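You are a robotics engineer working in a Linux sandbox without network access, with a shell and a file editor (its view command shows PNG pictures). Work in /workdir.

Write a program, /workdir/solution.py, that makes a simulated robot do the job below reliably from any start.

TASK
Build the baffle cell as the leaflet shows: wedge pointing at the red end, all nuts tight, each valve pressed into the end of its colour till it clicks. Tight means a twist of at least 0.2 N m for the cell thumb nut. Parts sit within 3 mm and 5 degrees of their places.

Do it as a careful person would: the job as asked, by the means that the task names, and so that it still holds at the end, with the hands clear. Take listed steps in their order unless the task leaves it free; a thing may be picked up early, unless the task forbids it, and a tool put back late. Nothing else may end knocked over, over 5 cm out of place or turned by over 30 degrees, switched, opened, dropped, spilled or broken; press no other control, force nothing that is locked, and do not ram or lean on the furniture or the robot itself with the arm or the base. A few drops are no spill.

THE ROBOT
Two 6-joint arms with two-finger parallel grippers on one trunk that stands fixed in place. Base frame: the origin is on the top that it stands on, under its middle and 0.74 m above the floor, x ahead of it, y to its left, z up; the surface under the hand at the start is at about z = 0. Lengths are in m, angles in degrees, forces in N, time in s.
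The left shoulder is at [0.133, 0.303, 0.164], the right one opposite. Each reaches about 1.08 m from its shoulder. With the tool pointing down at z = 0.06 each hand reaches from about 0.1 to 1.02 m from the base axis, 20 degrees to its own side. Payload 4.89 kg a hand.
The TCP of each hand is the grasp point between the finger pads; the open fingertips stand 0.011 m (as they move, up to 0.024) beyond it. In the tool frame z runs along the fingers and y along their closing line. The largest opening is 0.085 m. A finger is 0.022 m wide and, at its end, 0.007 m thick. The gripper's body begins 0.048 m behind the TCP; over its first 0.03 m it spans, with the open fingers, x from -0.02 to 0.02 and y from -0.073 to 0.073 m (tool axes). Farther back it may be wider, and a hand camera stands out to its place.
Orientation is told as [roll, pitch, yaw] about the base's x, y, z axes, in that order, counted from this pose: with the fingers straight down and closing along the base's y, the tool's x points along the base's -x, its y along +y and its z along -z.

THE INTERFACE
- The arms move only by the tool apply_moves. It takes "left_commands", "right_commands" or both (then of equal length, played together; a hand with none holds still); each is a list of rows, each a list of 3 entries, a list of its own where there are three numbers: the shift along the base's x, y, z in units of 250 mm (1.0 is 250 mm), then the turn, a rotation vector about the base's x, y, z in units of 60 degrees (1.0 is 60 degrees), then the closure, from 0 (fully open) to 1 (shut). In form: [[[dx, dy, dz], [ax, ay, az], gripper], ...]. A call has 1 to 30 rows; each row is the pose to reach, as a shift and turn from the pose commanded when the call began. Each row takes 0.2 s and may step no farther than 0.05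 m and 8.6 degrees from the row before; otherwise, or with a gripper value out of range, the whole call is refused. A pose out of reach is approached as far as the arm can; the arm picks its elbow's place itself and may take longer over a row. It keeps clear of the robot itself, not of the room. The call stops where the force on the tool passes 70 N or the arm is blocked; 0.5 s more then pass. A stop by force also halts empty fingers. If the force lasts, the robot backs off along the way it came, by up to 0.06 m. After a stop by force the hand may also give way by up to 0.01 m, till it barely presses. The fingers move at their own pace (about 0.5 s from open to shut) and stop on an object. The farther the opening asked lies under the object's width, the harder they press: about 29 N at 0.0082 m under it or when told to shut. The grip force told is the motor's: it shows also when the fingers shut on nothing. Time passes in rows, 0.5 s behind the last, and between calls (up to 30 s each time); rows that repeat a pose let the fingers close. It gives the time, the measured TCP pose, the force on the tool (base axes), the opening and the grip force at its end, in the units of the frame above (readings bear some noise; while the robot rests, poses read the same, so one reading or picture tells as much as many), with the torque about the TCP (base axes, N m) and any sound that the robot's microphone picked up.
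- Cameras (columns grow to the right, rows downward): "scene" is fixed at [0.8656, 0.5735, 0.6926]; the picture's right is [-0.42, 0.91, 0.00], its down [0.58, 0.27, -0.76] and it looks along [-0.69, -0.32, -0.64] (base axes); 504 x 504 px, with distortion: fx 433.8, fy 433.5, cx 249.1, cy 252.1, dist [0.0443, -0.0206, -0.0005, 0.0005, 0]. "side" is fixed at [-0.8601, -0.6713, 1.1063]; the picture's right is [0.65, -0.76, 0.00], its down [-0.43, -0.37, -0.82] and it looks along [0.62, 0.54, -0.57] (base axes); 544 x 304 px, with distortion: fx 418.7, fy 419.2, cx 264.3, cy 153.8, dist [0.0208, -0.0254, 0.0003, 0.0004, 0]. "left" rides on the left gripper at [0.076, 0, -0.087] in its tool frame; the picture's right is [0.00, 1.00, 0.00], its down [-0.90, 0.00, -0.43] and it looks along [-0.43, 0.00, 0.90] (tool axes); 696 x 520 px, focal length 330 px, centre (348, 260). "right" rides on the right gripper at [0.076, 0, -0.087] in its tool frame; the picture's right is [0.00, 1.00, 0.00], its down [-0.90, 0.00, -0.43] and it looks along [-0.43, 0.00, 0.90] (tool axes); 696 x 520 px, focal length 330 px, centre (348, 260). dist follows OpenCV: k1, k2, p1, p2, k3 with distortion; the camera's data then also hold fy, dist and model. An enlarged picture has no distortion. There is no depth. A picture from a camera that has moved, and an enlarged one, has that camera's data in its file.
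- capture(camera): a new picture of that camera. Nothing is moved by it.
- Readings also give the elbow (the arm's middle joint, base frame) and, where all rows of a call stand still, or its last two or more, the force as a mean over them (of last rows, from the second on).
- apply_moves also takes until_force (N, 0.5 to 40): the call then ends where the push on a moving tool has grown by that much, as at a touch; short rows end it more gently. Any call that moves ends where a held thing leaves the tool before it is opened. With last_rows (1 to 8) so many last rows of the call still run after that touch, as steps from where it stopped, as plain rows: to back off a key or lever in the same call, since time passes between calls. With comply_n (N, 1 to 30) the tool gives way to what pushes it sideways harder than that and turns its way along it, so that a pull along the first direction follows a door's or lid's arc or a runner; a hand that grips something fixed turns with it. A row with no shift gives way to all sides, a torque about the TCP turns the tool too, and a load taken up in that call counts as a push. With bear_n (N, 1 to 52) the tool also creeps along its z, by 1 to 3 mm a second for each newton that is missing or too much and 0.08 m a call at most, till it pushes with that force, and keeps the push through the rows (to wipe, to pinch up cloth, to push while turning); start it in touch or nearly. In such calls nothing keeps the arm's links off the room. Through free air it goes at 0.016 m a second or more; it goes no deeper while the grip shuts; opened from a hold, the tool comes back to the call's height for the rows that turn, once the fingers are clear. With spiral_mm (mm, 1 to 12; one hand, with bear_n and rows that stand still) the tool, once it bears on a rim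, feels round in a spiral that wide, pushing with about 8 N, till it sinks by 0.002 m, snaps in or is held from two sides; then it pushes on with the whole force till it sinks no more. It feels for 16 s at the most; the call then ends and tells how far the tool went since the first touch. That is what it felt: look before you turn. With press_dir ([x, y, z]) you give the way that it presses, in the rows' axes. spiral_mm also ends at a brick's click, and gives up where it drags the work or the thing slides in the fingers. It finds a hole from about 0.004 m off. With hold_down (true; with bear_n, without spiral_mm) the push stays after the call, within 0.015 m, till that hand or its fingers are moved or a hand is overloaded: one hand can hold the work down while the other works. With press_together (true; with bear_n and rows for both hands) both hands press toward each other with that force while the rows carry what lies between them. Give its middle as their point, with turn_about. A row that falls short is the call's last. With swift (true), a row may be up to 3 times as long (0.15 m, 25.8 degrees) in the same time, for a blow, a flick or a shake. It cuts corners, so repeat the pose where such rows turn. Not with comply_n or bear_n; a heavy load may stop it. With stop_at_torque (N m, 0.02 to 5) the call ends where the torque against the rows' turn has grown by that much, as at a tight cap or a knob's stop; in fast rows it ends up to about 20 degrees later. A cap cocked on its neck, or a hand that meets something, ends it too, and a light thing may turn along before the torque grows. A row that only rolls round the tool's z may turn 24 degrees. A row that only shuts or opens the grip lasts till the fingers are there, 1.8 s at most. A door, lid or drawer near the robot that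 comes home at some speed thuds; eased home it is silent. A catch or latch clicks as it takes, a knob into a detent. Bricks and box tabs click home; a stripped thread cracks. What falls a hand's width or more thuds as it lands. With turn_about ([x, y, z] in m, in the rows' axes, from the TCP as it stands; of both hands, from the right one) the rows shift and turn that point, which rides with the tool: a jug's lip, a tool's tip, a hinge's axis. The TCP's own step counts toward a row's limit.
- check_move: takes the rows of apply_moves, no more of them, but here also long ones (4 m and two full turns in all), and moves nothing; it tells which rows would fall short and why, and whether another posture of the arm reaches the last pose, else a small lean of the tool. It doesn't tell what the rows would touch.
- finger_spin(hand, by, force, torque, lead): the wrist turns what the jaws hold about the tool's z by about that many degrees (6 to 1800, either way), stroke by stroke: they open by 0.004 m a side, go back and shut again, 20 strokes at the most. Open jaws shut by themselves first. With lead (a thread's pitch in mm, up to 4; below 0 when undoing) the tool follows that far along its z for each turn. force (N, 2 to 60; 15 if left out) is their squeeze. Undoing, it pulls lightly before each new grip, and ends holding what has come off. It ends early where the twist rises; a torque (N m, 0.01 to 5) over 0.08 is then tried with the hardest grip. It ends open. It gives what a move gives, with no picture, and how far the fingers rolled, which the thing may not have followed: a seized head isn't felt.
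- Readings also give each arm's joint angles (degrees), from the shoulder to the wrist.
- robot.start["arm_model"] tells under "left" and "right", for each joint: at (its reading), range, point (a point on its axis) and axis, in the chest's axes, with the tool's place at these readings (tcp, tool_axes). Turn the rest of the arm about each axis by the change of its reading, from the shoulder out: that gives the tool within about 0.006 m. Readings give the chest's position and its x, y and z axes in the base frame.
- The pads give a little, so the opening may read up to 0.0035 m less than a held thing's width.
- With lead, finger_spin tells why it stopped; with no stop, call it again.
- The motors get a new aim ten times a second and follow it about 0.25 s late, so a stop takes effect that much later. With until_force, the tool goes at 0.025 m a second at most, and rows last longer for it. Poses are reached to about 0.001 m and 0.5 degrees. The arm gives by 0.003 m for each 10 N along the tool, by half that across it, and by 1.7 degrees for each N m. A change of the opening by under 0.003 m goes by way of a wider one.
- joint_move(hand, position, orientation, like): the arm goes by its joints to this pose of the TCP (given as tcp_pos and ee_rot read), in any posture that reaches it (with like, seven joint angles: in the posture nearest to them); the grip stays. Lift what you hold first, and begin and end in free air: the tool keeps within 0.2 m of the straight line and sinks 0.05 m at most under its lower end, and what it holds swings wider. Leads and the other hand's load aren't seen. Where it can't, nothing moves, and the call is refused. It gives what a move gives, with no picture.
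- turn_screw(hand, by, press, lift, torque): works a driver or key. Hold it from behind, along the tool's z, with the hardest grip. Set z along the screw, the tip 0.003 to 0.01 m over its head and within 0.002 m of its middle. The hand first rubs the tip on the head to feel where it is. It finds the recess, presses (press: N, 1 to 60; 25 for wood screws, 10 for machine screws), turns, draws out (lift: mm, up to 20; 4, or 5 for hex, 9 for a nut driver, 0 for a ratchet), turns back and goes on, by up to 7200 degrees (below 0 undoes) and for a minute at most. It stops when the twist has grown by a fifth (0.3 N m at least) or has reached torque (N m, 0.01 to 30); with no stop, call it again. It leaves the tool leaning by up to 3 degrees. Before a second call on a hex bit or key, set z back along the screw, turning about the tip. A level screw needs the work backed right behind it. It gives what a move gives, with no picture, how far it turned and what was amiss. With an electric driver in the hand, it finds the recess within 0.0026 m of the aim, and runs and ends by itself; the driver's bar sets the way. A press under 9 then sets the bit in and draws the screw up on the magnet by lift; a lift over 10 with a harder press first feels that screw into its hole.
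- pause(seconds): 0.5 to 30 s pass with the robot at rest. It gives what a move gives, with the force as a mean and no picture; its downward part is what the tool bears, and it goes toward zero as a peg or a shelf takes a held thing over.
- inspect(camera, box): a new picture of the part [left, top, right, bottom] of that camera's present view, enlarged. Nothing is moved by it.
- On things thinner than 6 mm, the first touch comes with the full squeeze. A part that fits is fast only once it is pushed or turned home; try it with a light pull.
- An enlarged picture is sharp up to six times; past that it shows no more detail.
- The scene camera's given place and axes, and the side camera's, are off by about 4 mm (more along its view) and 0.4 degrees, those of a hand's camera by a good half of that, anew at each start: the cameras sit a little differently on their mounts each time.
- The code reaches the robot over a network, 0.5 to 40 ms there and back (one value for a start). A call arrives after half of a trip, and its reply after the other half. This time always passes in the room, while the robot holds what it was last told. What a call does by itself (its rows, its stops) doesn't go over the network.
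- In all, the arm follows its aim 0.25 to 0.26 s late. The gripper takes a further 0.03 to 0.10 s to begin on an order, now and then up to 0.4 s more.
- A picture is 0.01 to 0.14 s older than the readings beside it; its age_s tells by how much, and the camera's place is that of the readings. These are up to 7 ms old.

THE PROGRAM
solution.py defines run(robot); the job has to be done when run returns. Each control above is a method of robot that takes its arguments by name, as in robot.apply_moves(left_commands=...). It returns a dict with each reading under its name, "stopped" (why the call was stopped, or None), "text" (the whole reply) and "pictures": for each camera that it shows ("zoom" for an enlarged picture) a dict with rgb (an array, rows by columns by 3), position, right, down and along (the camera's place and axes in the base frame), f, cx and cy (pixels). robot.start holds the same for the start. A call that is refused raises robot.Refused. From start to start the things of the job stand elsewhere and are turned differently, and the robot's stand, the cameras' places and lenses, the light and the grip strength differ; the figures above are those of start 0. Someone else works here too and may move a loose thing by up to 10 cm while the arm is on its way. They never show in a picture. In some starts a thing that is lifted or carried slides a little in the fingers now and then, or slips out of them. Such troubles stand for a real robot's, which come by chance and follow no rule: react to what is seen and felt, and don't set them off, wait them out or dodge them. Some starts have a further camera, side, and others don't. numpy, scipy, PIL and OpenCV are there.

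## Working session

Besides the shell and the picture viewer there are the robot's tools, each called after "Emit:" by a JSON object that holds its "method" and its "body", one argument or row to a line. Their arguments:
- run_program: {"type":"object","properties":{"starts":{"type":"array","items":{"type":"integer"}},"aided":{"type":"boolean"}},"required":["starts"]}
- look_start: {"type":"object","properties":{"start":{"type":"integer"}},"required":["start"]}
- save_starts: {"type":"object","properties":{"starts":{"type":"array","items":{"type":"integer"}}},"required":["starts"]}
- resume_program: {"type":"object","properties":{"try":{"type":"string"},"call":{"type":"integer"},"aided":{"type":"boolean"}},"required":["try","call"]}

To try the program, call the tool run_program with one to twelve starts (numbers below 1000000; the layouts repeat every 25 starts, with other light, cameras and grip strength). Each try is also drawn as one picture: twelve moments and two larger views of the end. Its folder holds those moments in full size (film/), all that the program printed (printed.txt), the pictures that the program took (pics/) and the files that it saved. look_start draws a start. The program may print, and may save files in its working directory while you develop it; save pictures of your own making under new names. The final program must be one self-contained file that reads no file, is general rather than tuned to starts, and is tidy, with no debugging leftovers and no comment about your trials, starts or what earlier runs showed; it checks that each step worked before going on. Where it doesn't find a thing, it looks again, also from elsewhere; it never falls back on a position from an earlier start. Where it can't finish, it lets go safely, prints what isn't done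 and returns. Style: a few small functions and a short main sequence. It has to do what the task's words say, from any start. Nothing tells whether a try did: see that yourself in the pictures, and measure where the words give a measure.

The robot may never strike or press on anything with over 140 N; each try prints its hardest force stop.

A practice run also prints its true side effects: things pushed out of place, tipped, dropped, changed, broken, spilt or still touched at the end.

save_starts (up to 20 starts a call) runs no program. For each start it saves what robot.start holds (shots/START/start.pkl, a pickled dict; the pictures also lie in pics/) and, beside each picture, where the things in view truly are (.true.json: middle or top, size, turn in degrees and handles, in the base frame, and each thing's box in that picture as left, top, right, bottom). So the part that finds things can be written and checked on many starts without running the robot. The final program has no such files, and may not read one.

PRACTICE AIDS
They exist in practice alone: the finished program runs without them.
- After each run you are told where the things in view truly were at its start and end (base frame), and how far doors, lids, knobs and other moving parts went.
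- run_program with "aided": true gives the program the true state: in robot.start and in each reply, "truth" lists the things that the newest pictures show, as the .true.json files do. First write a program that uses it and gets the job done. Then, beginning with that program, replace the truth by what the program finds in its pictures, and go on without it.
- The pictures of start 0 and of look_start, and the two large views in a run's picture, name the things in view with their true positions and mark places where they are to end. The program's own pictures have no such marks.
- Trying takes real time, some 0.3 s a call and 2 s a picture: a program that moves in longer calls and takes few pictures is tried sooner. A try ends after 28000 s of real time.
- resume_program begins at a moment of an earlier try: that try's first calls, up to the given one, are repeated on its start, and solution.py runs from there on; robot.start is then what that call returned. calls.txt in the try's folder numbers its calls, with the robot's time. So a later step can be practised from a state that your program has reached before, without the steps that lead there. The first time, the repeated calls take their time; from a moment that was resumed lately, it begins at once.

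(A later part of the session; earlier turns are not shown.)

```bash
cd /workdir && cat src/65_looking.py src/70_plans.py
```

```text
# ---------------------------------------------------------------- looking at things

FLAT = (5, 5, 0, 0, 0, 3)                          # spreads for fit(): sliding on the table, and free
LOOSE = (8, 8, 4, 4, 4, 15)
FREE = (8, 8, 8, 20, 20, 20)
RECOGNISED, RECOGNISED_TUMBLED = 0.45, 0.57        # the least match that shows a thing to be there
EITHER_WAY_UP = np.eye(4), turn(x=180)


def surroundings(thing, margin):
    """Points round a thing, for a picture that takes in a margin."""
    corners = apply(thing.pose, thing.kind.shape.corners)
    return np.vstack([corners + margin * np.array(way) for way in itertools.product((-1, 1), (-1, 1), (0,))])


def close_ups(bench, arm, thing, margin):
    """Enlarged pictures of a thing: one, or one of each end of the cell."""
    if thing is bench.cell:
        frames = [apply(thing.pose, oblong(70, 120, 25, x)) for x in (-120, 120)]
    else:
        frames = [surroundings(thing, margin)]
    return [arm.photograph(frame, bench.screens(thing)) for frame in frames]


def viewpoints(bench, arm, thing, height, end):
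    """The clear tool poses from which an arm's camera sees a thing from a height: all (0) or one end (-1, 1)."""
    edges, screens = thing.kind.shape.edges[::5, :3], bench.screens(thing)[2:]
    edges = apply(thing.pose, edges[edges[:, 0] * end >= 0])
    found = []
    for slant, yaw in itertools.product((0.75, 0.4) if thing.kind in VALVES else (0.33, 0.55), range(0, 360, 30)):
        seen_at = CAMERA[:3, 3] + height * np.array([-slant, 0, 1])
        pose = shift(*edges.mean(0)) @ turn(z=yaw) @ DOWN @ shift(*-seen_at)
        if bench.room(arm, pose, alone=True) > 0.015:
            view = arm.view_at(pose, screens=[(arm.posture(pose), np.eye(4)), *screens])
            found.append((view.shows(edges).mean(), pose))
        if yaw == 330 and sum(share > 0.65 for share, _ in found) > 5:
            break
    enough = 0.65 * max([0.5] + [share for share, _ in found])
    return [pose for share, pose in found if share > enough]


def walk_round(bench, arm, thing, stations):
    """Close-ups of a thing from some stations (height, end), each from another side. One list for each."""
    bench.park(bench.other(arm))
    if not arm.held:
        arm.set_opening(FULL_OPENING)
    visited = []

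    def effort(pose):
        novelty = min([gap(pose, earlier)[1] for earlier in visited] + [90])
        return abs(arm.posture(pose).roll - arm.posture(arm.pose).roll) - 4 * novelty

    for station in stations:
        poses = sorted(viewpoints(bench, arm, thing, *station), key=effort)
        way = next(filter(None, (bench.route(arm, pose) for pose in poses[:4])), None)
        if way:
            arm.follow(way)
            visited.append(arm.pose)
            yield close_ups(bench, arm, thing, 0.06)


def calibrate(bench, arm):
    """Learn how an arm's camera sits by looking at the cell from far and near, and from several sides."""
    cell = bench.cell
    views = sum(walk_round(bench, arm, cell, ((0.3, 0), (0.15, -1), (0.28, 1), (0.15, 1), (0.28, -1))), [])
    if len(views) < 6:
        raise Setback(f"the {arm.name} camera has too few views of the cell")
    pose = fit(CELL.shape, cell.pose, views, FLAT, 0.012, camera_spread=(3, 3, 3, 0.4, 0.4, 0.4))
    if match(CELL.shape, pose, views) < RECOGNISED:
        raise Lost("the cell base is not where it was")
    bench.place(cell, pose)
    arm.mount, arm.calibrated = inverse(camera_pose(views[0].picture)) @ views[0].pose, True


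def turned_about(shape, poses, *turns):
    """Each of some poses turned in all combinations of some turns, about the middle of a shape's main body."""
    middle = shift(*shape.solids[0].corners.mean(0))
    return [pose @ middle @ functools.reduce(np.matmul, combination) @ inverse(middle)
            for pose in poses for combination in itertools.product(*turns)]


def recognise_valve(shape, guess, views, obstacles):
    """A valve may stand, lean or lie. Its cap tells where it is, and the rest how it is turned."""
    def best_of(poses, *turns):
        poses = turned_about(shape, poses, *turns)
        poses.sort(key=lambda pose: 1000 * (apply(pose, shape.corners)[:, 2].min() < -0.004)
                   - support(shape, pose, views, MM))
        return [best_fit(shape, poses[:6], views, LOOSE, 0.0015)]

    def spins(*angles):
        return [turn(z=angle) for angle in range(*angles)]

    cap = Shape(shape.solids[:1])
    place = best_fit(cap, search(cap, guess, views, obstacles), views, FREE, 0.003) @ shift(z=0.05)
    upright = shift(*(place[:3, 3] - 0.05 * UP))
    poses = best_of([upright, *search(shape, upright, views, obstacles, 0.001, 100)], spins(0, 90, 15))
    leans = [turn(x, y) for x in (-5, 0, 5) for y in (-5, 0, 5)]
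    return best_of(best_of(poses, spins(0, 360, 10)), leans, spins(0, 360, 90))[0]


def levelled(shape, pose, views):
    """A pose laid flat, unless the pictures clearly show it to be tilted."""
    if tilt(pose) > 12:
        return pose
    flat = moved(pose, UP * -pose[2, 3] * (pose[2, 3] < 2 * MM), swing(pose[:3, 2], UP))
    flat = fit(shape, flat, views, FLAT, 0.002)
    return flat if tilt(pose) < 3 else clearly_best(shape, flat, pose, views, 1.25)


def recognise(kind, guess, views, obstacles):
    """The pose of a thing that some views show at a guess, or somewhere round it."""
    shape = kind.shape
    if kind is CELL:
        return fit(shape, guess, views, FLAT, 0.012)
    slid, loose = (clearly_best(shape, *(fit(shape, guess, views, spread, reach) for reach in (0.002, 0.008)), views, 1)
                   for spread in (FLAT, LOOSE))
    near = clearly_best(shape, slid, levelled(shape, loose, views), views, 1.25)
    if kind in VALVES:
        return clearly_best(shape, near, levelled(shape, recognise_valve(shape, near, views, obstacles), views), views, 1)
    if match(shape, near, views) > 0.9:
        return near
    poses = turned_about(shape, search(shape, guess, views, obstacles), EITHER_WAY_UP)
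    poses = [pose for pose in poses if tilt(pose) < 100 or kind is NUT]
    found = levelled(shape, best_fit(shape, [near, *poses], views, FREE, 0.003), views)
    elsewhere = tilt(found) < 1 and gap(near, found)[0] > 0.008
    return clearly_best(shape, near, found, views, 1.05 if elsewhere else 1.35)


def examine(bench, thing, arms=None):
    """Measure a thing from two sides, with the arm that is better placed for it."""
    def awkwardness(arm):
        parked = gap(arm.pose, arm.parked)[0] < 0.01
        return abs(np.linalg.norm((thing.pose[:3, 3] - arm.foot)[:2]) - 0.55) + 0.25 * parked

    stations = [(0.24 if thing is bench.cell else 0.2, 0)] * 2
    for arm in arms or sorted(bench.arms, key=awkwardness):
        stops = list(walk_round(bench, arm, thing, stations))
        if len(stops) > 1:
            views = sum(stops, [])
            pose = recognise(thing.kind, thing.pose, views, bench.neighbours(thing))
            tumbled = tilt(pose) > 15 and thing.kind not in VALVES
            if match(thing.kind.shape, pose, views) > (RECOGNISED_TUMBLED if tumbled else RECOGNISED):
                return bench.place(thing, pose)
    bench.misses.append(Thing(thing.kind, thing.pose))
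    raise Lost(f"the {thing.kind.name} is not where it was")


def confirm(bench, arm, thing, spread=FLAT):
    """Look at a thing from where the arm rests, and follow a small shift of it."""
    views = close_ups(bench, arm, thing, 0.008)
    pose = fit(thing.kind.shape, thing.pose, views, spread, 0.004)
    if match(thing.kind.shape, pose, views) < RECOGNISED:
        raise Lost(f"the {thing.kind.name} is not where it was")
    bench.place(thing, pose)


def overview(bench, attempt):
    """The table as both cameras see it from high up; each attempt looks from other places."""
    views = []
    for arm in bench.arms[::-1]:
        bench.park(bench.other(arm))
        arm.set_opening(FULL_OPENING)
        for y in (0.3, 0.02, -0.27) if arm.side > 0 else (0.62, 0.3, 0):
            x = (0.33, 0.39, 0.27)[attempt % 3]
            bench.travel(arm, shift(x, -arm.side * y, 0.36) @ turn(z=arm.side * 90) @ DOWN)
            screens = [(each.posture(each.pose), np.eye(4)) for each in bench.arms]
            views.append(arm.photograph(screens=[*screens, (TRUNK, np.eye(4))]))
    return PlanView(views)


def note_things(bench, table):
    """Note where the cell and the loose things are in a plan view, be they on the table or on the cell."""
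    bench.place(bench.cell, table.find(CELL, 0)[1])
    table.favour(bench.cell.pose[:3, 3])
    bench.things = [bench.cell] + [thing for thing in bench.things if thing.seat is not None]
    on_cell = CELL.shape.distance(bench.cell.pose, GRID + 0.006 * UP) < 0
    wanted = list(INVENTORY)
    for thing in bench.things:
        table.claim(thing.kind, thing.pose)
        wanted.remove(thing.kind)
    for kind in wanted:
        misses = [miss.pose[:3, 3] for miss in bench.misses if miss.kind is kind]
        trust = 0.6 ** sum(np.linalg.norm((GRID - place)[..., :2], axis=-1) < 0.025 for place in misses)
        if kind in VALVES:
            levels = [(height, 1) for height in (0.004, -0.02, -0.04, 0.024)]
        else:
            levels = [(0, ~on_cell)] + [(z, 0.8 * on_cell) for z in (0.013, 0.026, 0.04) if kind in bench.handled]
        score, pose = max((table.find(kind, height, trust * where) for height, where in levels), key=lambda found: found[0])
        if score > 0.05:
            bench.things.append(Thing(kind, pose))
            table.claim(kind, pose)


def survey(bench, attempt):
    """Find everything afresh. The valves get a close look at once, as they may stand or lie."""
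    note_things(bench, overview(bench, attempt))
    if all(arm.calibrated for arm in bench.arms):
        examine(bench, bench.cell)
    for arm in bench.arms:
        if not arm.calibrated:
            calibrate(bench, arm)
    for valve in bench.loose(RED_VALVE) + bench.loose(BLUE_VALVE):
        with suppress(Lost):
            examine(bench, valve)
# ---------------------------------------------------------------- choosing a hand and a grip

PLAY = 0.012                                       # how much wider than a part the fingers come to it
LIFT, HOVER = 0.015, 0.055                         # a part is lifted straight up, then drawn back to this far off
ENOUGH_ROOM = 0.006
LEANS = (0,), (15, -15, 30, -30), (45, -45, 58, -58)


@dataclass(eq=False)
class Transfer:
    """One way to take a thing to a goal."""
    arm: Arm
    grip: np.ndarray          # the tool's pose in the thing's frame
    width: float
    goal: np.ndarray
    merit: float


def drawn_back(pose):
    return moved(pose, LIFT * UP) @ shift(z=LIFT - HOVER)


def grip_pose(kind, x, angle, width, lean):
    """The tool's pose in a part's frame. Leaning by over 90 degrees, it comes from the underside."""
    if abs(lean) > 90:
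        tips = shift(-4 * np.sign(lean) * MM, 0, kind.shape.corners[:, 2].max() - 10 * MM)
    else:
        tips = shift(z=max(kind.tips, 2 + 11 * np.sin(np.radians(abs(lean)))) * MM)
    return shift(x * MM) @ turn(z=angle) @ tips @ turn(y=lean) @ DOWN @ shift(z=-fingertip_reach(width * MM))


def transfers(bench, thing, pose, goals, grips, leans):
    """The ways to take a thing from a pose to one of some goals with room for the arm."""
    known = {}

    def merit_at(arm, low, high, opening, load):
        key = arm, opening, (low.round(4) + 0.0).tobytes()
        if key not in known:
            room = functools.partial(bench.clearance, arm, opening=opening, spared=[thing], alone=True)
            known[key] = None
            if arm.posture(moved(high, 0.08 * UP)).possible and room(low) > 0.5 * MM and room(high, load=load) > 2 * MM:
                known[key] = min(room(moved(low, 0.004 * UP)), ENOUGH_ROOM) / MM - abs(arm.posture(low).roll) / 150
        return known[key]

    for (x, angle, width), lean, arm in itertools.product(grips, leans, bench.arms):
        grip = grip_pose(thing.kind, x, angle, width, lean)
        load = thing.kind.shape, inverse(grip)
        first = merit_at(arm, pose @ grip, drawn_back(pose @ grip), width * MM + PLAY, load)
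        for goal in goals if first is not None else ():
            second = merit_at(arm, goal @ grip, moved(goal @ grip, HOVER * UP), width * MM + PLAY / 2, load)
            if second is not None:
                effort = abs(lean) / 12 + abs(x) / 60 + gap(arm.pose, pose)[0]
                yield Transfer(arm, grip, width * MM, goal, first + second - effort)


def choose(bench, thing, goals, grips, lean_sets):
    """The best transfer that the robot itself says it can make, with the way to its start; or None."""
    for leans in lean_sets:
        found = transfers(bench, thing, thing.pose, goals, grips, leans)
        for transfer in sorted(found, key=lambda transfer: -transfer.merit)[:5]:
            arm, start, end = transfer.arm, thing.pose @ transfer.grip, transfer.goal @ transfer.grip
            bench.park(bench.other(arm))
            arm.set_opening(transfer.width + PLAY)
            high = [moved(pose, 0.1 * UP) for pose in (drawn_back(start), end)]
            way = bench.route(arm, drawn_back(start), [start, start, high[0], *crossing(arm, *high), end, end])
            if way:
                return transfer, way
    return None


def free_places(bench, thing, attitude=np.eye(4)):
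    """Poses on the bare table near the cell where a thing could be put in some attitude, the nearest first."""
    shape = thing.kind.shape
    rest = shift(z=-apply(attitude, shape.corners)[:, 2].min()) @ attitude
    places = [shift(x, bench.cell.pose[1, 3] + y)
              for x in np.arange(0.17, 0.43, 0.05) for y in np.arange(-0.4, 0.36, 0.05)]
    places.sort(key=lambda place: gap(place, thing.pose)[0])
    symmetry = min(2, len(thing.kind.alike)) if tilt(attitude) < 1 else 1
    for place, angle in itertools.product(places, range(0, 360 // symmetry, 45)):
        pose = place @ turn(z=angle) @ rest
        if all(parting(shape, pose, *obstacle) > 0.025 for obstacle in bench.obstacles([thing])):
            yield pose


def alike_poses(kind, pose):
    return [pose @ turn(z=angle) for angle in kind.alike]


def choose_detour(bench, thing, goals):
    """A transfer to a free place from which a thing can be taken to its goal, with the way to its start; or None.

    What is upside down is laid on its side first.
    """
    kind = thing.kind
    if tilt(thing.pose) > 120:
        places, lean_sets = free_places(bench, thing, kind.attitudes[1]), [(135, -135)]
    else:
        handy = (pose for pose in free_places(bench, thing) if any(transfers(bench, thing, pose, goals, kind.grips, (0,))))
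        places, lean_sets = (alike for pose in handy for alike in alike_poses(kind, pose)[:2]), LEANS
    plans = (choose(bench, thing, list(itertools.islice(places, 24)), kind.grips + kind.end_grips, lean_sets)
             for _ in range(3))
    return next(filter(None, plans), None)


def summit(thing):
    """The point on top of a thing's middle."""
    points = apply(thing.pose, skin(thing.kind.shape))
    middle = (points.min(0) + points.max(0))[:2] / 2
    distances = np.linalg.norm(points[:, :2] - middle, axis=1)
    return np.r_[middle, points[distances < distances.min() + 0.012, 2].max()]


def strokes(bench, thing):
    """Fingertip places and shifts: rising ones tip a flat thing off its edge, level ones slide a thing into the open."""
    def room_after(offset):
        pose = moved(thing.pose, offset + MM * UP)
        return min(parting(thing.kind.shape, pose, *obstacle) for obstacle in bench.obstacles([thing]))

    top, least = summit(thing), min(room_after(0), 0) - 2 * MM
    if 60 < tilt(thing.pose) < 120 and thing.kind not in VALVES:
        for way in (unit(thing.pose[:3, 2] * [side, side, 0]) for side in (-1, 1)):
            if room_after(0.025 * way) > 0.005:
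                yield top - 0.022 * way - 0.008 * UP, 0.035 * way + 0.012 * UP
    offsets = [turn(z=heading)[:3, 0] * length for heading in range(0, 360, 15) for length in (0.04, 0.08, 0.13)]
    offsets.sort(key=lambda offset: 0.3 * abs((top + offset)[0] - 0.33) - min(room_after(offset), 0.08)
                 - np.linalg.norm(offset) / 5)
    for offset in offsets:
        if 0.1 < (top + offset)[0] < 0.47 and all(room_after(offset * share) > least for share in np.linspace(0.1, 1, 10)):
            yield top, offset


def choose_stroke(bench, thing):
    """The first stroke that an arm has room for: the arm, its pose with shut fingers, and the shift."""
    for (place, offset), arm in itertools.product(strokes(bench, thing), bench.arms):
        poses = [shift(*(place + fingertip_reach(0) * UP)) @ turn(z=yaw) @ DOWN for yaw in range(0, 360, 30)]
        for pose in sorted(poses, key=lambda pose: abs(arm.posture(pose).roll)):
            way = [pose, *in_steps(pose, [moved(pose, offset)], 0.01, 1), moved(pose, HOVER * UP)]
            if all(bench.clearance(arm, step, 0, [thing], alone=True) > 2 * MM for step in way):
                return arm, pose, offset
    raise Setback(f"no hand can get at the {thing.kind.name}")


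def choose_spin(bench, nut):
    """The arm with the most room to turn all round over a nut, and its grip with the wrist at mid travel."""
    def grip_at(arm, roll):
        grip = grip_pose(NUT, *NUT.grips[0], 0)
        return grip @ turn(z=roll - arm.posture(nut.pose @ grip).roll)

    def merit(arm):
        room = min(bench.clearance(arm, nut.pose @ grip_at(arm, roll), 0.04, [nut, bench.cell], alone=True)
                   for roll in range(-160, 161, 40))
        return min(room, ENOUGH_ROOM) / MM - gap(arm.pose, nut.pose)[0]

    arm = max(bench.arms, key=merit)
    return arm, grip_at(arm, 0)
```

```bash
cd /workdir && cat src/80_handling.py src/90_main.py; cat dev/h.py; cat dev/sol_drop.py dev/sol_dev.py dev/build.sh
```

```text
# ---------------------------------------------------------------- taking and placing

def holds(arm):
    """Whether the fingers stand as far apart as one of the held thing's grips is wide."""
    return any(abs(arm.width - width * MM + 0.001) < 0.004 for _, _, width in arm.held.kind.grips)


def check_hold(arm):
    if not holds(arm):
        raise Lost(f"the {arm.held.kind.name} is not in the hand")


def look_in_hand(arm):
    """Measure how the held thing sits in the fingers."""
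    check_hold(arm)
    thing, shape = arm.held, arm.held.kind.shape
    views = [arm.view_at(np.eye(4), arm.photograph(surroundings(thing, 0.008)).picture)]
    slips = [shift(x) @ turn(y=pitch) @ arm.load for x in (-0.008, 0, 0.008) for pitch in (-12, 0, 12)]
    load = clearly_best(shape, fit(shape, arm.load, views, (2, 1, 0.3, 0.3, 1, 2), 0.002),
                        best_fit(shape, slips, views, (6, 1, 6, 1, 10, 4), 0.005), views, 1.25)
    if match(shape, load, views) < RECOGNISED:
        raise Setback(f"the {thing.kind.name} sits badly in the hand")
    arm.load, thing.pose = load, arm.pose @ load


def reach_round(bench, arm, thing, grip):
    """From close above a thing, bring the open fingers down on both sides of it."""
    confirm(bench, arm, thing)
    grasp = thing.pose @ grip
    arm.aim(moved(grasp, LIFT * UP))
    if arm.feel(grasp, 6):
        if gap(arm.pose, grasp)[0] > 0.003:
            raise Setback(f"the fingers met something beside the {thing.kind.name}")
        arm.follow([moved(arm.pose, MM * UP)])
    confirm(bench, arm, thing)


def take(bench, thing, transfer, way):
    arm = transfer.arm
    arm.follow(way)
    reach_round(bench, arm, thing, transfer.grip)
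    arm.set_opening(0)
    arm.held, arm.load = thing, inverse(arm.pose) @ thing.pose
    bench.handled.add(thing.kind)
    check_hold(arm)
    grasp, on_table = arm.meant, abs(thing.pose[2, 3]) < MM
    if arm.feel(between(grasp, drawn_back(grasp), 0.3) if on_table else moved(grasp, LIFT * UP), 10):
        check_hold(arm)
        let_go(arm)
        raise Setback(f"the {thing.kind.name} does not come free")
    arm.follow([drawn_back(grasp)], step=0.015)
    check_hold(arm)


def holding_at(arm, pose, height=0.0):
    """The tool pose that puts the held thing a height over a pose."""
    return moved(pose, height * UP) @ inverse(arm.load)


def height_over(arm, pose):
    return arm.held.pose[2, 3] - pose[2, 3]


def let_go(arm):
    arm.ease()
    arm.held = None
    arm.set_opening(arm.width + PLAY / 2 + 0.001)
    arm.follow([moved(arm.pose, LIFT * UP), drawn_back(arm.pose)], step=0.015)


def set_down(bench, arm, pose):
    """Stand the held thing on the table."""
    bench.travel(arm, holding_at(arm, pose, HOVER))
    with suppress(Setback):
        look_in_hand(arm)
    arm.follow([holding_at(arm, pose, HOVER - 0.01)])
    if not arm.feel(holding_at(arm, pose, 0.006), 4):
        arm.feel(holding_at(arm, pose, -0.002), 3)
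    let_go(arm)


def put_aside(bench, arm):
    """Stand the held thing on the nearest free place that the hand gets to, or else on what is under it."""
    thing = arm.held
    for pose in free_places(bench, thing):
        if (bench.clearance(arm, holding_at(arm, pose, 0.012), arm.width + PLAY / 2, [thing]) > 0.002
                and bench.route(arm, holding_at(arm, pose, HOVER), [holding_at(arm, pose)] * 2)):
            return set_down(bench, arm, pose)
    arm.feel(moved(arm.pose, -arm.pose[2, 3] * UP), 4)
    let_go(arm)


def nudge(bench, thing):
    """Move a thing that no hand gets round with the shut fingertips: tip it off its edge, or slide it into the open."""
    arm, start, offset = choose_stroke(bench, thing)
    on_edge = offset[2] > 0
    bench.park(bench.other(arm))
    arm.set_opening(0)
    bench.travel(arm, moved(start, HOVER * UP))
    confirm(bench, arm, thing)
    arm.aim(moved(start, 0.006 * UP))
    if on_edge:
        arm.follow([start, moved(start, offset)], step=0.005, until_force=5)
    elif arm.feel(moved(start, -0.006 * UP), 2):
        arm.play(in_steps(arm.meant, [moved(arm.meant, offset)], 0.005, 1), bear_n=4, press_dir=[0, 0, -1])
    thing.pose = moved(thing.pose, (arm.pose - start)[:3, 3] * [1, 1, 0] * (0.4 if on_edge else 0.9))
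    arm.follow([moved(arm.pose, HOVER * UP)], step=0.015)


def free_hands(bench):
    """After a setback: draw the hands up out of the work, and put down what they hold."""
    for arm in bench.arms:
        if arm.held and not holds(arm):
            arm.held = None
        if arm.pose[2, 3] < 0.13:
            arm.ease()
            if arm.feel(moved(arm.pose, (0.13 - arm.pose[2, 3]) * UP), 12) and arm.held:
                let_go(arm)
        if arm.held:
            put_aside(bench, arm)
# ---------------------------------------------------------------- the leaflet's steps

ATTEMPTS = 6
THREAD_PITCH, THREAD_LENGTH, TIGHT = 1.25, 7, 0.3  # mm, mm, N m


@dataclass(eq=False)
class Step:
    kind: Kind
    seat: np.ndarray          # the part's place in the cell's frame
    entry: float              # how far over that it first meets the cell
    part: Thing = None


def leaflet_steps():
    """What goes where, in the leaflet's order. The nuts go on crosswise, as far as their thread begins."""
    nut_height = SLEEVE_TOP + THREAD_LENGTH
    rows = [(WEDGE, -52, 0, PLATE_TOP, KEY_TOP), (DIAMOND, 0, 0, PLATE_TOP, KEY_TOP), (BAR, 52, 0, PLATE_TOP, KEY_TOP),
            (STRIP, 0, 33, PLATE_TOP, STUD_TOP), (STRIP, 0, -33, PLATE_TOP, STUD_TOP), (WINDOW, 0, 0, 23, STUD_TOP),
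            *[(NUT, *STUDS[i], nut_height, STUD_TOP) for i in (0, 3, 1, 2)],
            (RED_VALVE, -120.1, 0, 23, PORT_TOP), (BLUE_VALVE, 120.1, 0, 23, PORT_TOP)]
    return [Step(kind, shift(x * MM, y * MM, z * MM), (top - z) * MM) for kind, x, y, z, top in rows]


def sits_at(part, goal):
    """Whether a part, as last seen, is in a place: not beside it, not resting higher, and not turned."""
    offset, rotation = difference(goal, part.pose)
    rise = (apply(part.pose, part.kind.shape.corners) - apply(goal, part.kind.shape.corners))[:, 2].max()
    straight = np.linalg.norm(rotation) < 4.5 or part.kind in (NUT, *VALVES) and tilt(part.pose) < 8
    return np.hypot(*offset[:2]) < 2.5 * MM and rise < 2.5 * MM and straight


def present(bench, arm, seat, entry):
    """Bring the held part to just over its entry, by a fresh look at it and at the cell. Tells its goal."""
    over = max(entry + 0.02, 0.04)
    bench.travel(arm, holding_at(arm, bench.cell.pose @ seat, over))
    try:
        confirm(bench, arm, bench.cell, (0.3, 0.3, 0, 0, 0, 0.08))
    except Lost:
        examine(bench, bench.cell, [arm])
        bench.travel(arm, holding_at(arm, bench.cell.pose @ seat, over))
    look_in_hand(arm)
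    goal = bench.cell.pose @ seat
    arm.aim(holding_at(arm, goal, entry + 0.003))
    return goal


def lower(arm, goal, entry):
    """Lower the held part onto its goal, pushing harder while it stops short; a valve until it clicks.

    Where it rests on the entry, it feels round for the way in. Tells whether it is home.
    """
    arm.sounds, above = "", holding_at(arm, goal, height_over(arm, goal))
    clicks = arm.held.kind in VALVES
    for force in (5, 10, 16, 24) if clicks else (5, 10, 16):
        arm.feel(moved(above, -(height_over(arm, goal) + MM + GIVE * force) * UP), force)
        if not (clicks and "snap" in arm.sounds):
            check_hold(arm)
        if height_over(arm, goal) > entry - 0.003:
            arm.bear_down(8, spiral_mm=3)
            if height_over(arm, goal) > entry - 0.002:
                return False
        if "snap" in arm.sounds if clicks else height_over(arm, goal) < 1.5 * MM:
            return True
        above = arm.pose
    return not clicks and height_over(arm, goal) < entry / 2


def insert(bench, arm, seat, entry):
    """Put the held part into its seat and let go of it."""
    for _ in range(3):
        goal = present(bench, arm, seat, entry)
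        if lower(arm, goal, entry):
            arm.held.seat = seat
            return let_go(arm)
        arm.ease()
        if arm.feel(moved(arm.pose, (entry + 0.02 - height_over(arm, goal)) * UP), 12):
            break
        examine(bench, bench.cell, [arm])
    raise Setback(f"the {arm.held.kind.name} does not go into its place")


def bring(bench, part, step):
    """Take a loose part to its seat if a hand can, and else to a handier place."""
    goals = alike_poses(part.kind, bench.cell.pose @ step.seat)
    plan = choose(bench, part, goals, part.kind.grips, LEANS)
    if plan:
        take(bench, part, *plan)
        insert(bench, plan[0].arm, inverse(bench.cell.pose) @ plan[0].goal, step.entry)
        examine(bench, bench.cell)
    elif plan := choose_detour(bench, part, goals):
        take(bench, part, *plan)
        set_down(bench, plan[0].arm, plan[0].goal)
    else:
        nudge(bench, part)


def fit_part(bench, step):
    """Bring the nearest part of a step's kind to its place, until a look shows that it sits right."""
    if step.part not in bench.things:
        parts = bench.loose(step.kind)
        if not parts:
            raise Lost(f"no {step.kind.name} is to be seen")
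        step.part = min(parts, key=lambda part: gap(part.pose, bench.cell.pose @ step.seat)[0])
    part = step.part
    for _ in range(6):
        examine(bench, part)
        seats = [seat for seat in alike_poses(part.kind, step.seat) if sits_at(part, bench.cell.pose @ seat)]
        if seats and (part.seat is not None or part.kind not in VALVES):  # a valve must have been heard to click
            part.seat = seats[0]
            return
        part.seat = None
        bring(bench, part, step)
    raise Setback(f"the {part.kind.name} does not sit right")


def tighten(bench, step):
    """Run a nut down its stud until it is tight, and see that it lies on the window."""
    nut = step.part
    examine(bench, nut)
    arm, grip = choose_spin(bench, nut)
    bench.park(bench.other(arm))
    arm.set_opening(0.027 + PLAY)
    bench.travel(arm, drawn_back(nut.pose @ grip))
    reach_round(bench, arm, nut, grip)
    for _ in range(5):
        reply = arm.read(bench.robot.finger_spin(hand=arm.name, by=1080, force=15, torque=TIGHT, lead=THREAD_PITCH))
        if reply["stopped"]:
            break
    arm.closure = 1 - arm.width / FULL_OPENING
    arm.follow([moved(arm.pose, HOVER * UP)], step=0.015)
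    nut.seat = moved(step.seat, -THREAD_LENGTH * MM * UP)
    examine(bench, bench.cell)
    examine(bench, nut)
    if "torque asked" not in (reply["stopped"] or "") or not sits_at(nut, bench.cell.pose @ nut.seat):
        raise Setback("a thumb nut is not tight")


def persist(bench, action, step):
    """Do an action. After a setback, free the hands, look everything over anew and try again."""
    for attempt in range(ATTEMPTS):
        try:
            if attempt or not bench.things:
                free_hands(bench)
                survey(bench, attempt)
            return action(bench, step)
        except (Setback, bench.robot.Refused) as setback:
            print(f"Setback: {setback}.")
    raise Setback(f"the {step.kind.name} could not be fitted")


def run(robot):
    bench, steps = Bench(robot), leaflet_steps()
    try:
        for arm in bench.arms:
            arm.follow([moved(arm.pose, (0.38 - arm.pose[2, 3]) * UP)])
        while steps:
            persist(bench, fit_part, steps[0])
            if steps[0].kind is NUT:
                persist(bench, tighten, steps[0])
            steps.pop(0)
        print("The baffle cell is built.")
    except (Setback, robot.Refused) as setback:
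        print(f"Stopped: {setback}. Not done: {', '.join(step.kind.name for step in steps)}.")
    with suppress(Setback, robot.Refused):
        free_hands(bench)
        for arm in bench.arms:
            bench.park(arm)
"""development harness: tracing and overlays"""
import vis,time,os,pickle,sys,builtins
from vis import *
STATE={'n':0,'out':'.','t':0,'calls':0}
LOG=[]
def note(*a):
    with open('log.txt','a') as f: builtins.print(f"[{STATE['t']:6.1f} #{STATE['calls']}]",*a,file=f)
def say(*a): note(*a); builtins.print(f"[{STATE['t']:.0f}]",*a,flush=True)
def mm(P): return (P[:3,3]*1000).round(1), difference(np.eye(4),P)[1].round(1)
def overlay(tag,shape,pose,views):
    STATE['n']+=1
    tile([draw(v,[(shape,pose)]) for v in views],f"{STATE['out']}/o{STATE['n']:03d}_{tag}.jpg",min(4,len(views)))
NAME={id(k.shape):k.name for k in vis.INVENTORY}
def pack(v):
    sc=[]
    for s,p in v.screens:
        sc.append((NAME.get(id(s)) or (s if isinstance(s,vis.Posture) else ('trunk' if s is vis.TRUNK else ('hand',round(2*(s.solids[0].corners[:,1].max()*-1000))))),p))
    return cv2.imencode('.jpg',v.picture['rgb'],[1,97])[1],{k:x for k,x in v.picture.items() if k!='rgb'},v.pose,sc
def unpack(d):
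    im,pic,pose,sc=d; S={k.name:k.shape for k in vis.INVENTORY}; S['trunk']=vis.TRUNK
    return vis.View({**pic,'rgb':cv2.imdecode(im,1)},pose,[(vis.Shape(vis.hand_shape(s[1]).solids[:-2]) if isinstance(s,tuple) else S[s] if isinstance(s,str) else s,p) for s,p in sc])
def load(f):
    d=pickle.load(open(f,'rb')); d['views']=[unpack(v) for v in d['views']]; d['kind']=[k for k in vis.INVENTORY if k.name==d['name']][0] if d['name'] else None; return d
def dump(tag,name,pose,guess,views):
    pickle.dump(dict(name=name,pose=pose,guess=guess,views=[pack(v) for v in views]),open(f"o{STATE['n']:03d}_{tag}.pkl",'wb'))
class Counting:
    def __init__(s,r): s._r=r; s.start=r.start; s.Refused=r.Refused
    def __getattr__(s,n):
        f=getattr(s._r,n)
        def call(**k):
            STATE['calls']+=1; r=f(**k); STATE['t']=r.get('time',STATE['t'])
            if n=='finger_spin': note('spin',r.get('fingers rolled'),r.get('strokes'),r['stopped'],r[k['hand']+'_tcp_pos'])
            for l in r['text'].split('\n'):
                if l.startswith('heard'): note(l)
            return r
        return call
def trace(robot):
    g=vars(vis); STATE['t']=robot.start['time']; A=g['Arm']; g['print']=say
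    m=g['match']
    def match(shape,pose,views):
        r=m(shape,pose,views); fr=sys._getframe(1); f=fr.f_code.co_name
        if f in('calibrate','examine','confirm','look_in_hand'):
            key=(f,id(views),pose.tobytes())
            if key!=STATE.get('key'):
                STATE['key']=key; L=fr.f_locals; name=NAME[id(shape)]; guess=L['arm'].load if f=='look_in_hand' else L['thing'].pose if 'thing' in L else pose
                overlay(f,shape,pose,views); d=difference(guess,pose)
                note(f"o{STATE['n']:03d}",f,name,L['arm'].name,round(r,2),*mm(pose),'moved',(d[0]/MM).round(1),d[1].round(1))
                if (f=='calibrate' or r<0.6 or 'valve' in name or f=='look_in_hand' or (f=='examine' and name!='cell base')): dump(f,name,pose,guess,views)
        return r
    g['match']=match
    pl=A.play
    def play(self,poses,**o):
        r=pl(self,poses,**o)
        if r or (o and o.get('until_force')!=12): note('play',o,r and r[15:70],'off',(difference(poses[-1],self.pose)[0]*1000).round(1),'F',self.reply[self.name+'_ft_force'],'w',self.width)
        return r
    A.play=play
    def wrap(name,before=None,after=None):
        f=g[name]
        def w(*a,**k):
            if before: before(*a,**k)
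            t0=time.process_time(); r=f(*a,**k)
            if after: after(r,time.process_time()-t0,*a,**k)
            return r
        g[name]=w
    def plan(r,dt,b,thing,goals,grips,leans):
        note('choose',thing.kind.name,r and (r[0].arm.name,round(r[0].merit,1),*mm(r[0].grip)),round(dt,1))
    wrap('choose',after=plan)
    wrap('choose_detour',before=lambda *a:say('detour',a[1].kind.name),after=lambda r,dt,*a:note('detour to',r and mm(r[0].goal),round(dt,1)))
    wrap('choose_stroke',after=lambda r,dt,*a:say('stroke',a[1].kind.name,r[0].name,*mm(r[1]),(r[2]/MM).round(),round(dt,1)))
    wrap('lower',after=lambda r,dt,arm,goal,entry:note('lower',r,round(vis.height_over(arm,goal)/MM,1)))
    def persist(b,action,step): STATE['bench']=b; STATE.setdefault('steps',[]).append(step); note('=====',action.__name__,step.kind.name); store(b,step)
    wrap('persist',before=persist)
    def mis(r,dt,p,goal):
        e=difference(np.eye(4),inverse(goal)@p.pose)
        if np.linalg.norm(e[0])<0.015 and abs(e[1][2])<(7.5 if p.kind is vis.NUT else 90): note('sits',p.kind.name,r,(e[0]/MM).round(1),e[1].round(1))
    wrap('sits_at',after=mis)
    wrap('calibrate',after=lambda r,dt,b,a:note('mount',a.name,*mm(a.mount)[:1],difference(np.eye(4),a.mount)[1].round(2)))
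    def things(r,dt,b,table):
        STATE['n']+=1; dump('survey',None,None,None,table.views)
        note(f"o{STATE['n']:03d} things",round(dt,1),[(t.kind.name,*(t.pose[:3,3]/MM).round().astype(int).tolist()) for t in b.things if t.seat is None])
    wrap('note_things',after=things)
    return Counting(robot)
def store(b,step):
    if b.things: pickle.dump(([(t.kind.name,t.pose,t.seat) for t in b.things],[(a.mount,a.bias,a.closure) for a in b.arms]),open(f"state{STATE['calls']:04d}.pkl",'wb'))
def restore(robot,file):
    st=dict(robot.start); pics=dict(st.get('pictures') or {})
    for n in ('left','right'):
        if n not in pics: pics[n]=robot.capture(camera=n)['pictures'][n]
    st['pictures']=pics; robot.start=st
    things,arms=pickle.load(open(f'/workdir/runs/{file}','rb'))
    b=vis.Bench(robot); K={k.name:k for k in vis.INVENTORY}
    b.things=[vis.Thing(K[n],p,s) for n,p,s in things]; b.cell=b.things[0]
    for a,(m,bi,c) in zip(b.arms,arms): a.mount,a.bias,a.closure,a.calibrated=m,bi,c,True; a.read(robot.start)
    steps=vis.leaflet_steps()
    for s in steps:
        for t in b.things:
            if t.kind is s.kind and t.seat is not None and gap(t.seat,s.seat)[0]<0.01: s.part=t
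    return b,steps
import sys
sys.path.insert(0,'/workdir/dev')
import h,vis
import numpy as np
def run(robot):
    rng=np.random.default_rng(int(abs(robot.start['right_tcp_pos'][0]*1e4+robot.start['left_tcp_pos'][1]*1e5)))
    robot=h.trace(robot); g=vars(vis); S={'drop':False}; done=set()
    present,rows,play=g['present'],vis.Arm.rows,vis.Arm.play
    def my_present(b,arm,seat,entry):
        t=arm.held
        if t.kind.name not in done and rng.random()<(0.55 if t.kind is vis.NUT else 0.4): S['drop']=True; done.add(t.kind.name)
        try: return present(b,arm,seat,entry)
        finally: S['drop']=False
    def my_play(self,poses,**o):
        if S['drop'] and self.held:
            S['drop']=False; R=rows(self,poses); L=R[self.name+'_commands']; k=int(rng.integers(max(0,len(L)//3),len(L)-1))
            self.closure=float(np.clip(1-(self.width+0.012)/0.085,0,1))
            for r in L[k:]: r[2]=self.closure
            h.say('DROP',self.held.kind.name,k,len(L),h.mm(poses[k])[0])
            return self.read(self.robot.apply_moves(**R,**o))['stopped']
        return play(self,poses,**o)
    g['present']=my_present; vis.Arm.play=my_play
    def no_tighten(b,step): pass
    g['tighten']=no_tighten
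    vis.run(robot)
import sys
sys.path.insert(0,'/workdir/dev')
import h,vis
def run(robot): vis.run(h.trace(robot))
#!/bin/bash
cd /workdir
python3 - <<'PY'
import glob
open('solution.py','w').write("\n\n".join(open(f).read() for f in sorted(glob.glob('src/*.py'))))
PY
python3 -c "import ast;ast.parse(open('solution.py').read())" && wc solution.py
```

```bash
cd /workdir && sed -i 's/free_places(bench, thing, kind.attitudes\[1\])/free_places(bench, thing, turn(y=90))/' src/70_plans.py && cat dev/t10.py && cat dev/vis.py | head -40 && ls runs | tail -50 | tr '\n' ' '
```

```text
"""re-run recognise on examine dumps; J=mm of disturbance of the guess"""
import h,time
from vis import *
ims=[]; rng=np.random.default_rng(int(os.environ.get('S',0))); J=float(os.environ.get('J',0))*MM; share=float(os.environ.get('F',1)); n=0; T=0
for f in sorted(sum([glob.glob(f'/workdir/runs/{r}_examine.pkl') for r in sys.argv[2:]],[])):
    d=h.load(f); names=sys.argv[1].split(',')
    if not any(a in d['name'] for a in names) or d['name']=='cell base': continue
    k=d['kind']; V=d['views']; m0=match(k.shape,d['pose'],V)
    if m0<0.3 or (rng.random()>share and tilt(d['pose'])<3 and d['pose'][2,3]<.002): continue
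    obst=[(s,p) for s,p in V[0].screens if isinstance(s,Shape)][1:]
    t0=time.process_time(); P=recognise(k,moved(d['guess'],np.r_[rng.normal(size=2)*J,0]),V,obst); dt=time.process_time()-t0; n+=1; T+=dt
    c=lambda P:apply(P,k.shape.solids[0].corners).mean(0)
    dist=np.linalg.norm(c(P)-c(d['pose']))/MM
    ch=dist>1.3 or abs(tilt(P)-tilt(d['pose']))>3 or (k in (*VALVES,WEDGE) and gap(P,d['pose'])[1]>5)
    if ch or os.environ.get('ALL'):
      print(len(ims),f.split('runs/')[1][:-12].replace('_start','_'),d['name'],'was',round(m0,2),round(d['pose'][2,3]/MM),round(tilt(d['pose'])),'now',round(match(k.shape,P,V),2),(P[:3,3]/MM).round(),round(tilt(P)),'d',round(dist,1),round(gap(P,d['pose'])[1]),flush=True)
      ims.append(np.hstack([draw(v,[(k.shape,P)]) for v in V]))
print(n,'cases',round(T/max(n,1),1),'s')
for i,m in enumerate(ims): cv2.imwrite(f'/tmp/{os.environ.get("P","r")}{i:02d}.jpg',m)
import pickle,glob,json,sys,os
for f in sorted(glob.glob('/workdir/src/[1-9]*.py')): exec(compile(open(f).read(),f,'exec'))
from tile import tile
np.set_printoptions(precision=3,suppress=True,linewidth=170)
def campose(p):
    T=np.eye(4); R=np.c_[p['right'],p['down'],p['along']]
    T[:3,:3]=Rotation.from_matrix(R).as_matrix(); T[:3,3]=p['position']; return T
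def draw(view,items,im=None):
    im=np.ascontiguousarray(view.picture['rgb'][:,:,::-1]).copy() if im is None else im
    for shape,pose in items:
        s=silhouette(shape,pose,view); o,c=find_edges(view,*s,1.35*MM)
        for (u,v),ok in zip(view.pixels(s[0]),c*(abs(o)<0.45*MM)):
            cv2.circle(im,(int(round(u*8)),int(round(v*8))),10,(0,255,0) if ok>0.5 else (255,0,255),-1,cv2.LINE_AA,3)
    return im
def ortho(view,pose,z,hx,hy,res):
    xs=np.arange(-hx,hx,res)+res/2; ys=-(np.arange(-hy,hy,res)+res/2)
    X,Y=np.meshgrid(xs,ys); P=np.stack([X,Y,np.full(X.shape,z)],-1)*MM
    return np.clip(view.sample(apply(pose,P)),0,255).astype(np.uint8)[:,:,::-1].copy()
def joint(make,theta,pose,pics,mount,spread_pose,spread_mount,reach,tspread=3):
    """fit shape parameters, pose and mount"""
    keys=list(theta); drift=np.zeros(12+len(keys)); views=[View(p,None) for p in pics]
    for w in narrowing(reach)+[0.8*MM]*2:
        sh=make(**theta); D=[]
        for k in keys:
            for e in (0.002,-0.002):
                s2=make(**{**theta,k:theta[k]+e})
                if s2.edges.shape==sh.edges.shape: break
            D.append((s2.edges[:,:3]-sh.edges[:,:3])/e/MM)
        R,O,W=[],[],[]
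        for v in views:
            v.pose=campose(v.picture)@mount
            tones=sh.tones; sh.tones=np.arange(len(tones)); p,a,o,idx=silhouette(sh,pose,v); sh.tones=tones
            off,c=find_edges(v,p,a,o,tones[idx],w)
            b=inverse(v.pose)
            R.append(np.c_[twist_rows(p,o,pose[:3,3]),-twist_rows(apply(b,p),o@b[:3,:3].T,0),np.array([np.sum(d[idx]@pose[:3,:3].T*o,1) for d in D]).T.reshape(len(p),len(D))]); O.append(off/MM); W.append(c)
        R,O,W=np.vstack(R),np.concatenate(O),np.concatenate(W)
        ch=solve_robustly(R,O,W,np.r_[spread_pose,spread_mount,[tspread]*len(keys)],drift,w/MM/2); drift+=ch
        pose=moved(pose,ch[:3]*MM,ch[3:6]); mount=mount@moved(np.eye(4),ch[6:9]*MM,ch[9:12])
        theta={k:theta[k]+d for k,d in zip(keys,ch[12:])}
    print('mad',np.median(abs(O[W>.5])).round(3),'pose',pose[:3,3]*1000,difference(np.eye(4),pose)[1],'mount',mount[:3,3]*1000,difference(np.eye(4),mount)[1],'match',np.array([match(sh,pose,[v]) for v in views]).round(2))
010_start100 010_start101 010_start104 010_start106 010_start107 010_start108 010_start111 010_start113 010_start118 010_start120 010_start122 010_start123 011_start4 012_start14 012_start9 013_start9 014_start9 015_start9 016_start9 017_start9 018_start9 019_start106 019_start14 019_start9 020_start125 020_start126 020_start127 020_start128 020_start130 020_start131 020_start132 020_start133 020_start143 020_start145 020_start147 020_start148 021_start131 022_start154 022_start159 022_start160 022_start161 022_start162 022_start163 022_start164 022_start165 022_start166 022_start167 022_start169 022_start171 023_start202 
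```

```bash
cd /workdir && cat dev/t23.py dev/t22.py dev/t26.py; cat /tmp/ed.py /tmp/m.py
```

```text
"""offline: fallen parts at random places near the cell"""
from t22 import *
def fallen(b,part,rng):
    k=part.kind
    if k in VALVES: att=turn(y=88)@turn(z=rng.choice([0,180,-90 ,90])); att=att if apply(att,k.shape.corners)[:,2].min()>-0.013 else turn(y=88)
    elif k is WINDOW or k is STRIP: att=np.eye(4)
    else:
        A=k.attitudes if k is NUT else k.attitudes[:-1]; att=A[0] if rng.random()<.3 else A[rng.integers(1,len(A))]
    rest=shift(z=-apply(att,k.shape.corners)[:,2].min())@att
    while True:
        P=b.cell.pose@shift(rng.uniform(-.2,.2),rng.uniform(-.12,.12))@turn(z=rng.uniform(0,360))@rest
        for z in (0,.013,.027):
            Q=moved(P,z*UP)
            if z and CELL.shape.distance(b.cell.pose,(Q[:3,3]*[1,1,0]+.005*UP)[None])[0]>-.01: break
            if all(parting(k.shape,moved(Q,.0012*UP),*o)>.001 for o in b.obstacles([part])) and .1<Q[0,3]<.47: return Q
for seed in map(int,sys.argv[1:]):
    rng=np.random.default_rng(seed); b=bench_for(seed); n=rng.choice([0,1,2,3,4,5,6,7,9,10,11,10,11]); t0=time.time()
    for a in b.arms: a.meant=a.pose
    for i,step in enumerate(leaflet_steps()[:n+1]):
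        part=min(b.loose(step.kind),key=lambda p:gap(p.pose,b.cell.pose@step.seat)[0])
        if i<n: part.seat=moved(step.seat,-.007*UP*(step.kind is NUT)); part.pose=b.cell.pose@part.seat
    part.pose=fallen(b,part,rng); L=inverse(b.cell.pose)@part.pose
    try: r=fit_offline(b,part,step)
    except Setback as e: r=f'[{e}]'
    print(seed,part.kind.name,(L[:3,3]/MM).round().astype(int),round(tilt(L)),r,round(time.time()-t0),flush=True)
"""offline: run the whole plan on every layout with a teleporting robot"""
from t14 import *
import time,vis
def play(self,poses,**o):
    self.pose=self.meant=poses[-1]; self.width=(1-self.closure)*FULL_OPENING
    if self.held: self.width=self.w; self.held.pose=self.pose@self.load
vis.Arm.play=play
def move(b,part,plan,over):
    t,way=plan; arm=t.arm; arm.follow(way); arm.pose=part.pose@t.grip; arm.held,arm.load,arm.w=part,inverse(t.grip),t.width; arm.closure=1
    arm.play([drawn_back(arm.pose)]); b.travel(arm,holding_at(arm,t.goal,over)); arm.play([holding_at(arm,t.goal)]); arm.held=None; arm.closure=.6; arm.play([drawn_back(arm.pose)])
def fit_offline(b,part,step):
    out=''
    for _ in range(6):
        goals=alike_poses(part.kind,b.cell.pose@step.seat)
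        if plan:=choose(b,part,goals,part.kind.grips,LEANS):
            move(b,part,plan,max(step.entry+.02,.04)); part.seat=step.seat; lean=round(tilt(plan[0].grip@DOWN))
            return out+plan[0].arm.name[0]+(str(lean) if lean else '')
        elif plan:=choose_detour(b,part,goals): move(b,part,plan,HOVER); out+='D'
        else:
            arm,start,off=choose_stroke(b,part); on_edge=off[2]>0
            if os.environ.get('V'): print(mm(part.pose),part.pose[:3,2],off)
            out+='T' if on_edge else 'S'
            part.pose=shift(*(part.pose[:2,3]+off[:2]*.4))@turn(z=30) if on_edge else moved(part.pose,off*.9)
    return out+'FAIL'
if __name__=='__main__':
  for s in map(int,sys.argv[1:]):
    b=bench_for(s); res=[]; t0=time.time()
    for a in b.arms: a.meant=a.pose
    for step in leaflet_steps():
        part=min(b.loose(step.kind),key=lambda p:gap(p.pose,b.cell.pose@step.seat)[0])
        try: res.append(fit_offline(b,part,step))
        except Setback as e:
            res.append(f'[{e}]'); part.pose=b.cell.pose@step.seat; part.seat=step.seat
            for a in b.arms: a.held=None; a.pose=a.meant=a.parked
    print(s,*res,round(time.time()-t0),flush=True)
"""crop the cell out of the survey views"""
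from h import *
import re
def cell_of(run,o):
    L=[l for l in open(f'/workdir/runs/{run}/log.txt') if f'{o} things' in l][0]
    return np.array(eval(L[L.index('[(',10):])[0][1:])*MM
if __name__=='__main__':
  ims=[]
  for a in sys.argv[1:]:
    run,o=a.split('/'); d=load(f'/workdir/runs/{run}/{o}_survey.pkl'); c=cell_of(run,o)
    V=sorted(d['views'],key=lambda v:np.linalg.norm(v.pose[:3,3]-c))
    V=[v for v in V if v.shows(c[None]+0.03*UP)[0]][:3]
    for v in V+V[:3-len(V)]:
        u=v.pixels(c[None])[0]; M=np.float32([[1.7,0,250-1.7*u[0]],[0,1.7,190-1.7*u[1]]])
        ims.append(cv2.warpAffine(v.picture['rgb'][:,:,::-1],M,(500,380)))
  cv2.imwrite('/tmp/x.jpg',np.vstack([np.hstack(ims[i:i+3]) for i in range(0,len(ims),3)]))
def edit(p,*pairs):
    p='/workdir/'+p; s=open(p).read()
    for a,b in pairs:
        assert s.count(a)==1,(p,a,s.count(a))
        s=s.replace(a,b)
    open(p,'w').write(s)
def between(p,a,b,new):
    p='/workdir/'+p; s=open(p).read(); i=s.index(a); j=s.index(b,i) if b else len(s)
    open(p,'w').write(s[:i]+new+s[j:])
import sys,cv2
sys.path.insert(0,'/workdir/dev')
from tile import tile
ims=[cv2.imread(f) for f in sys.argv[3:]]
tile(ims,sys.argv[1],int(sys.argv[2]))
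```

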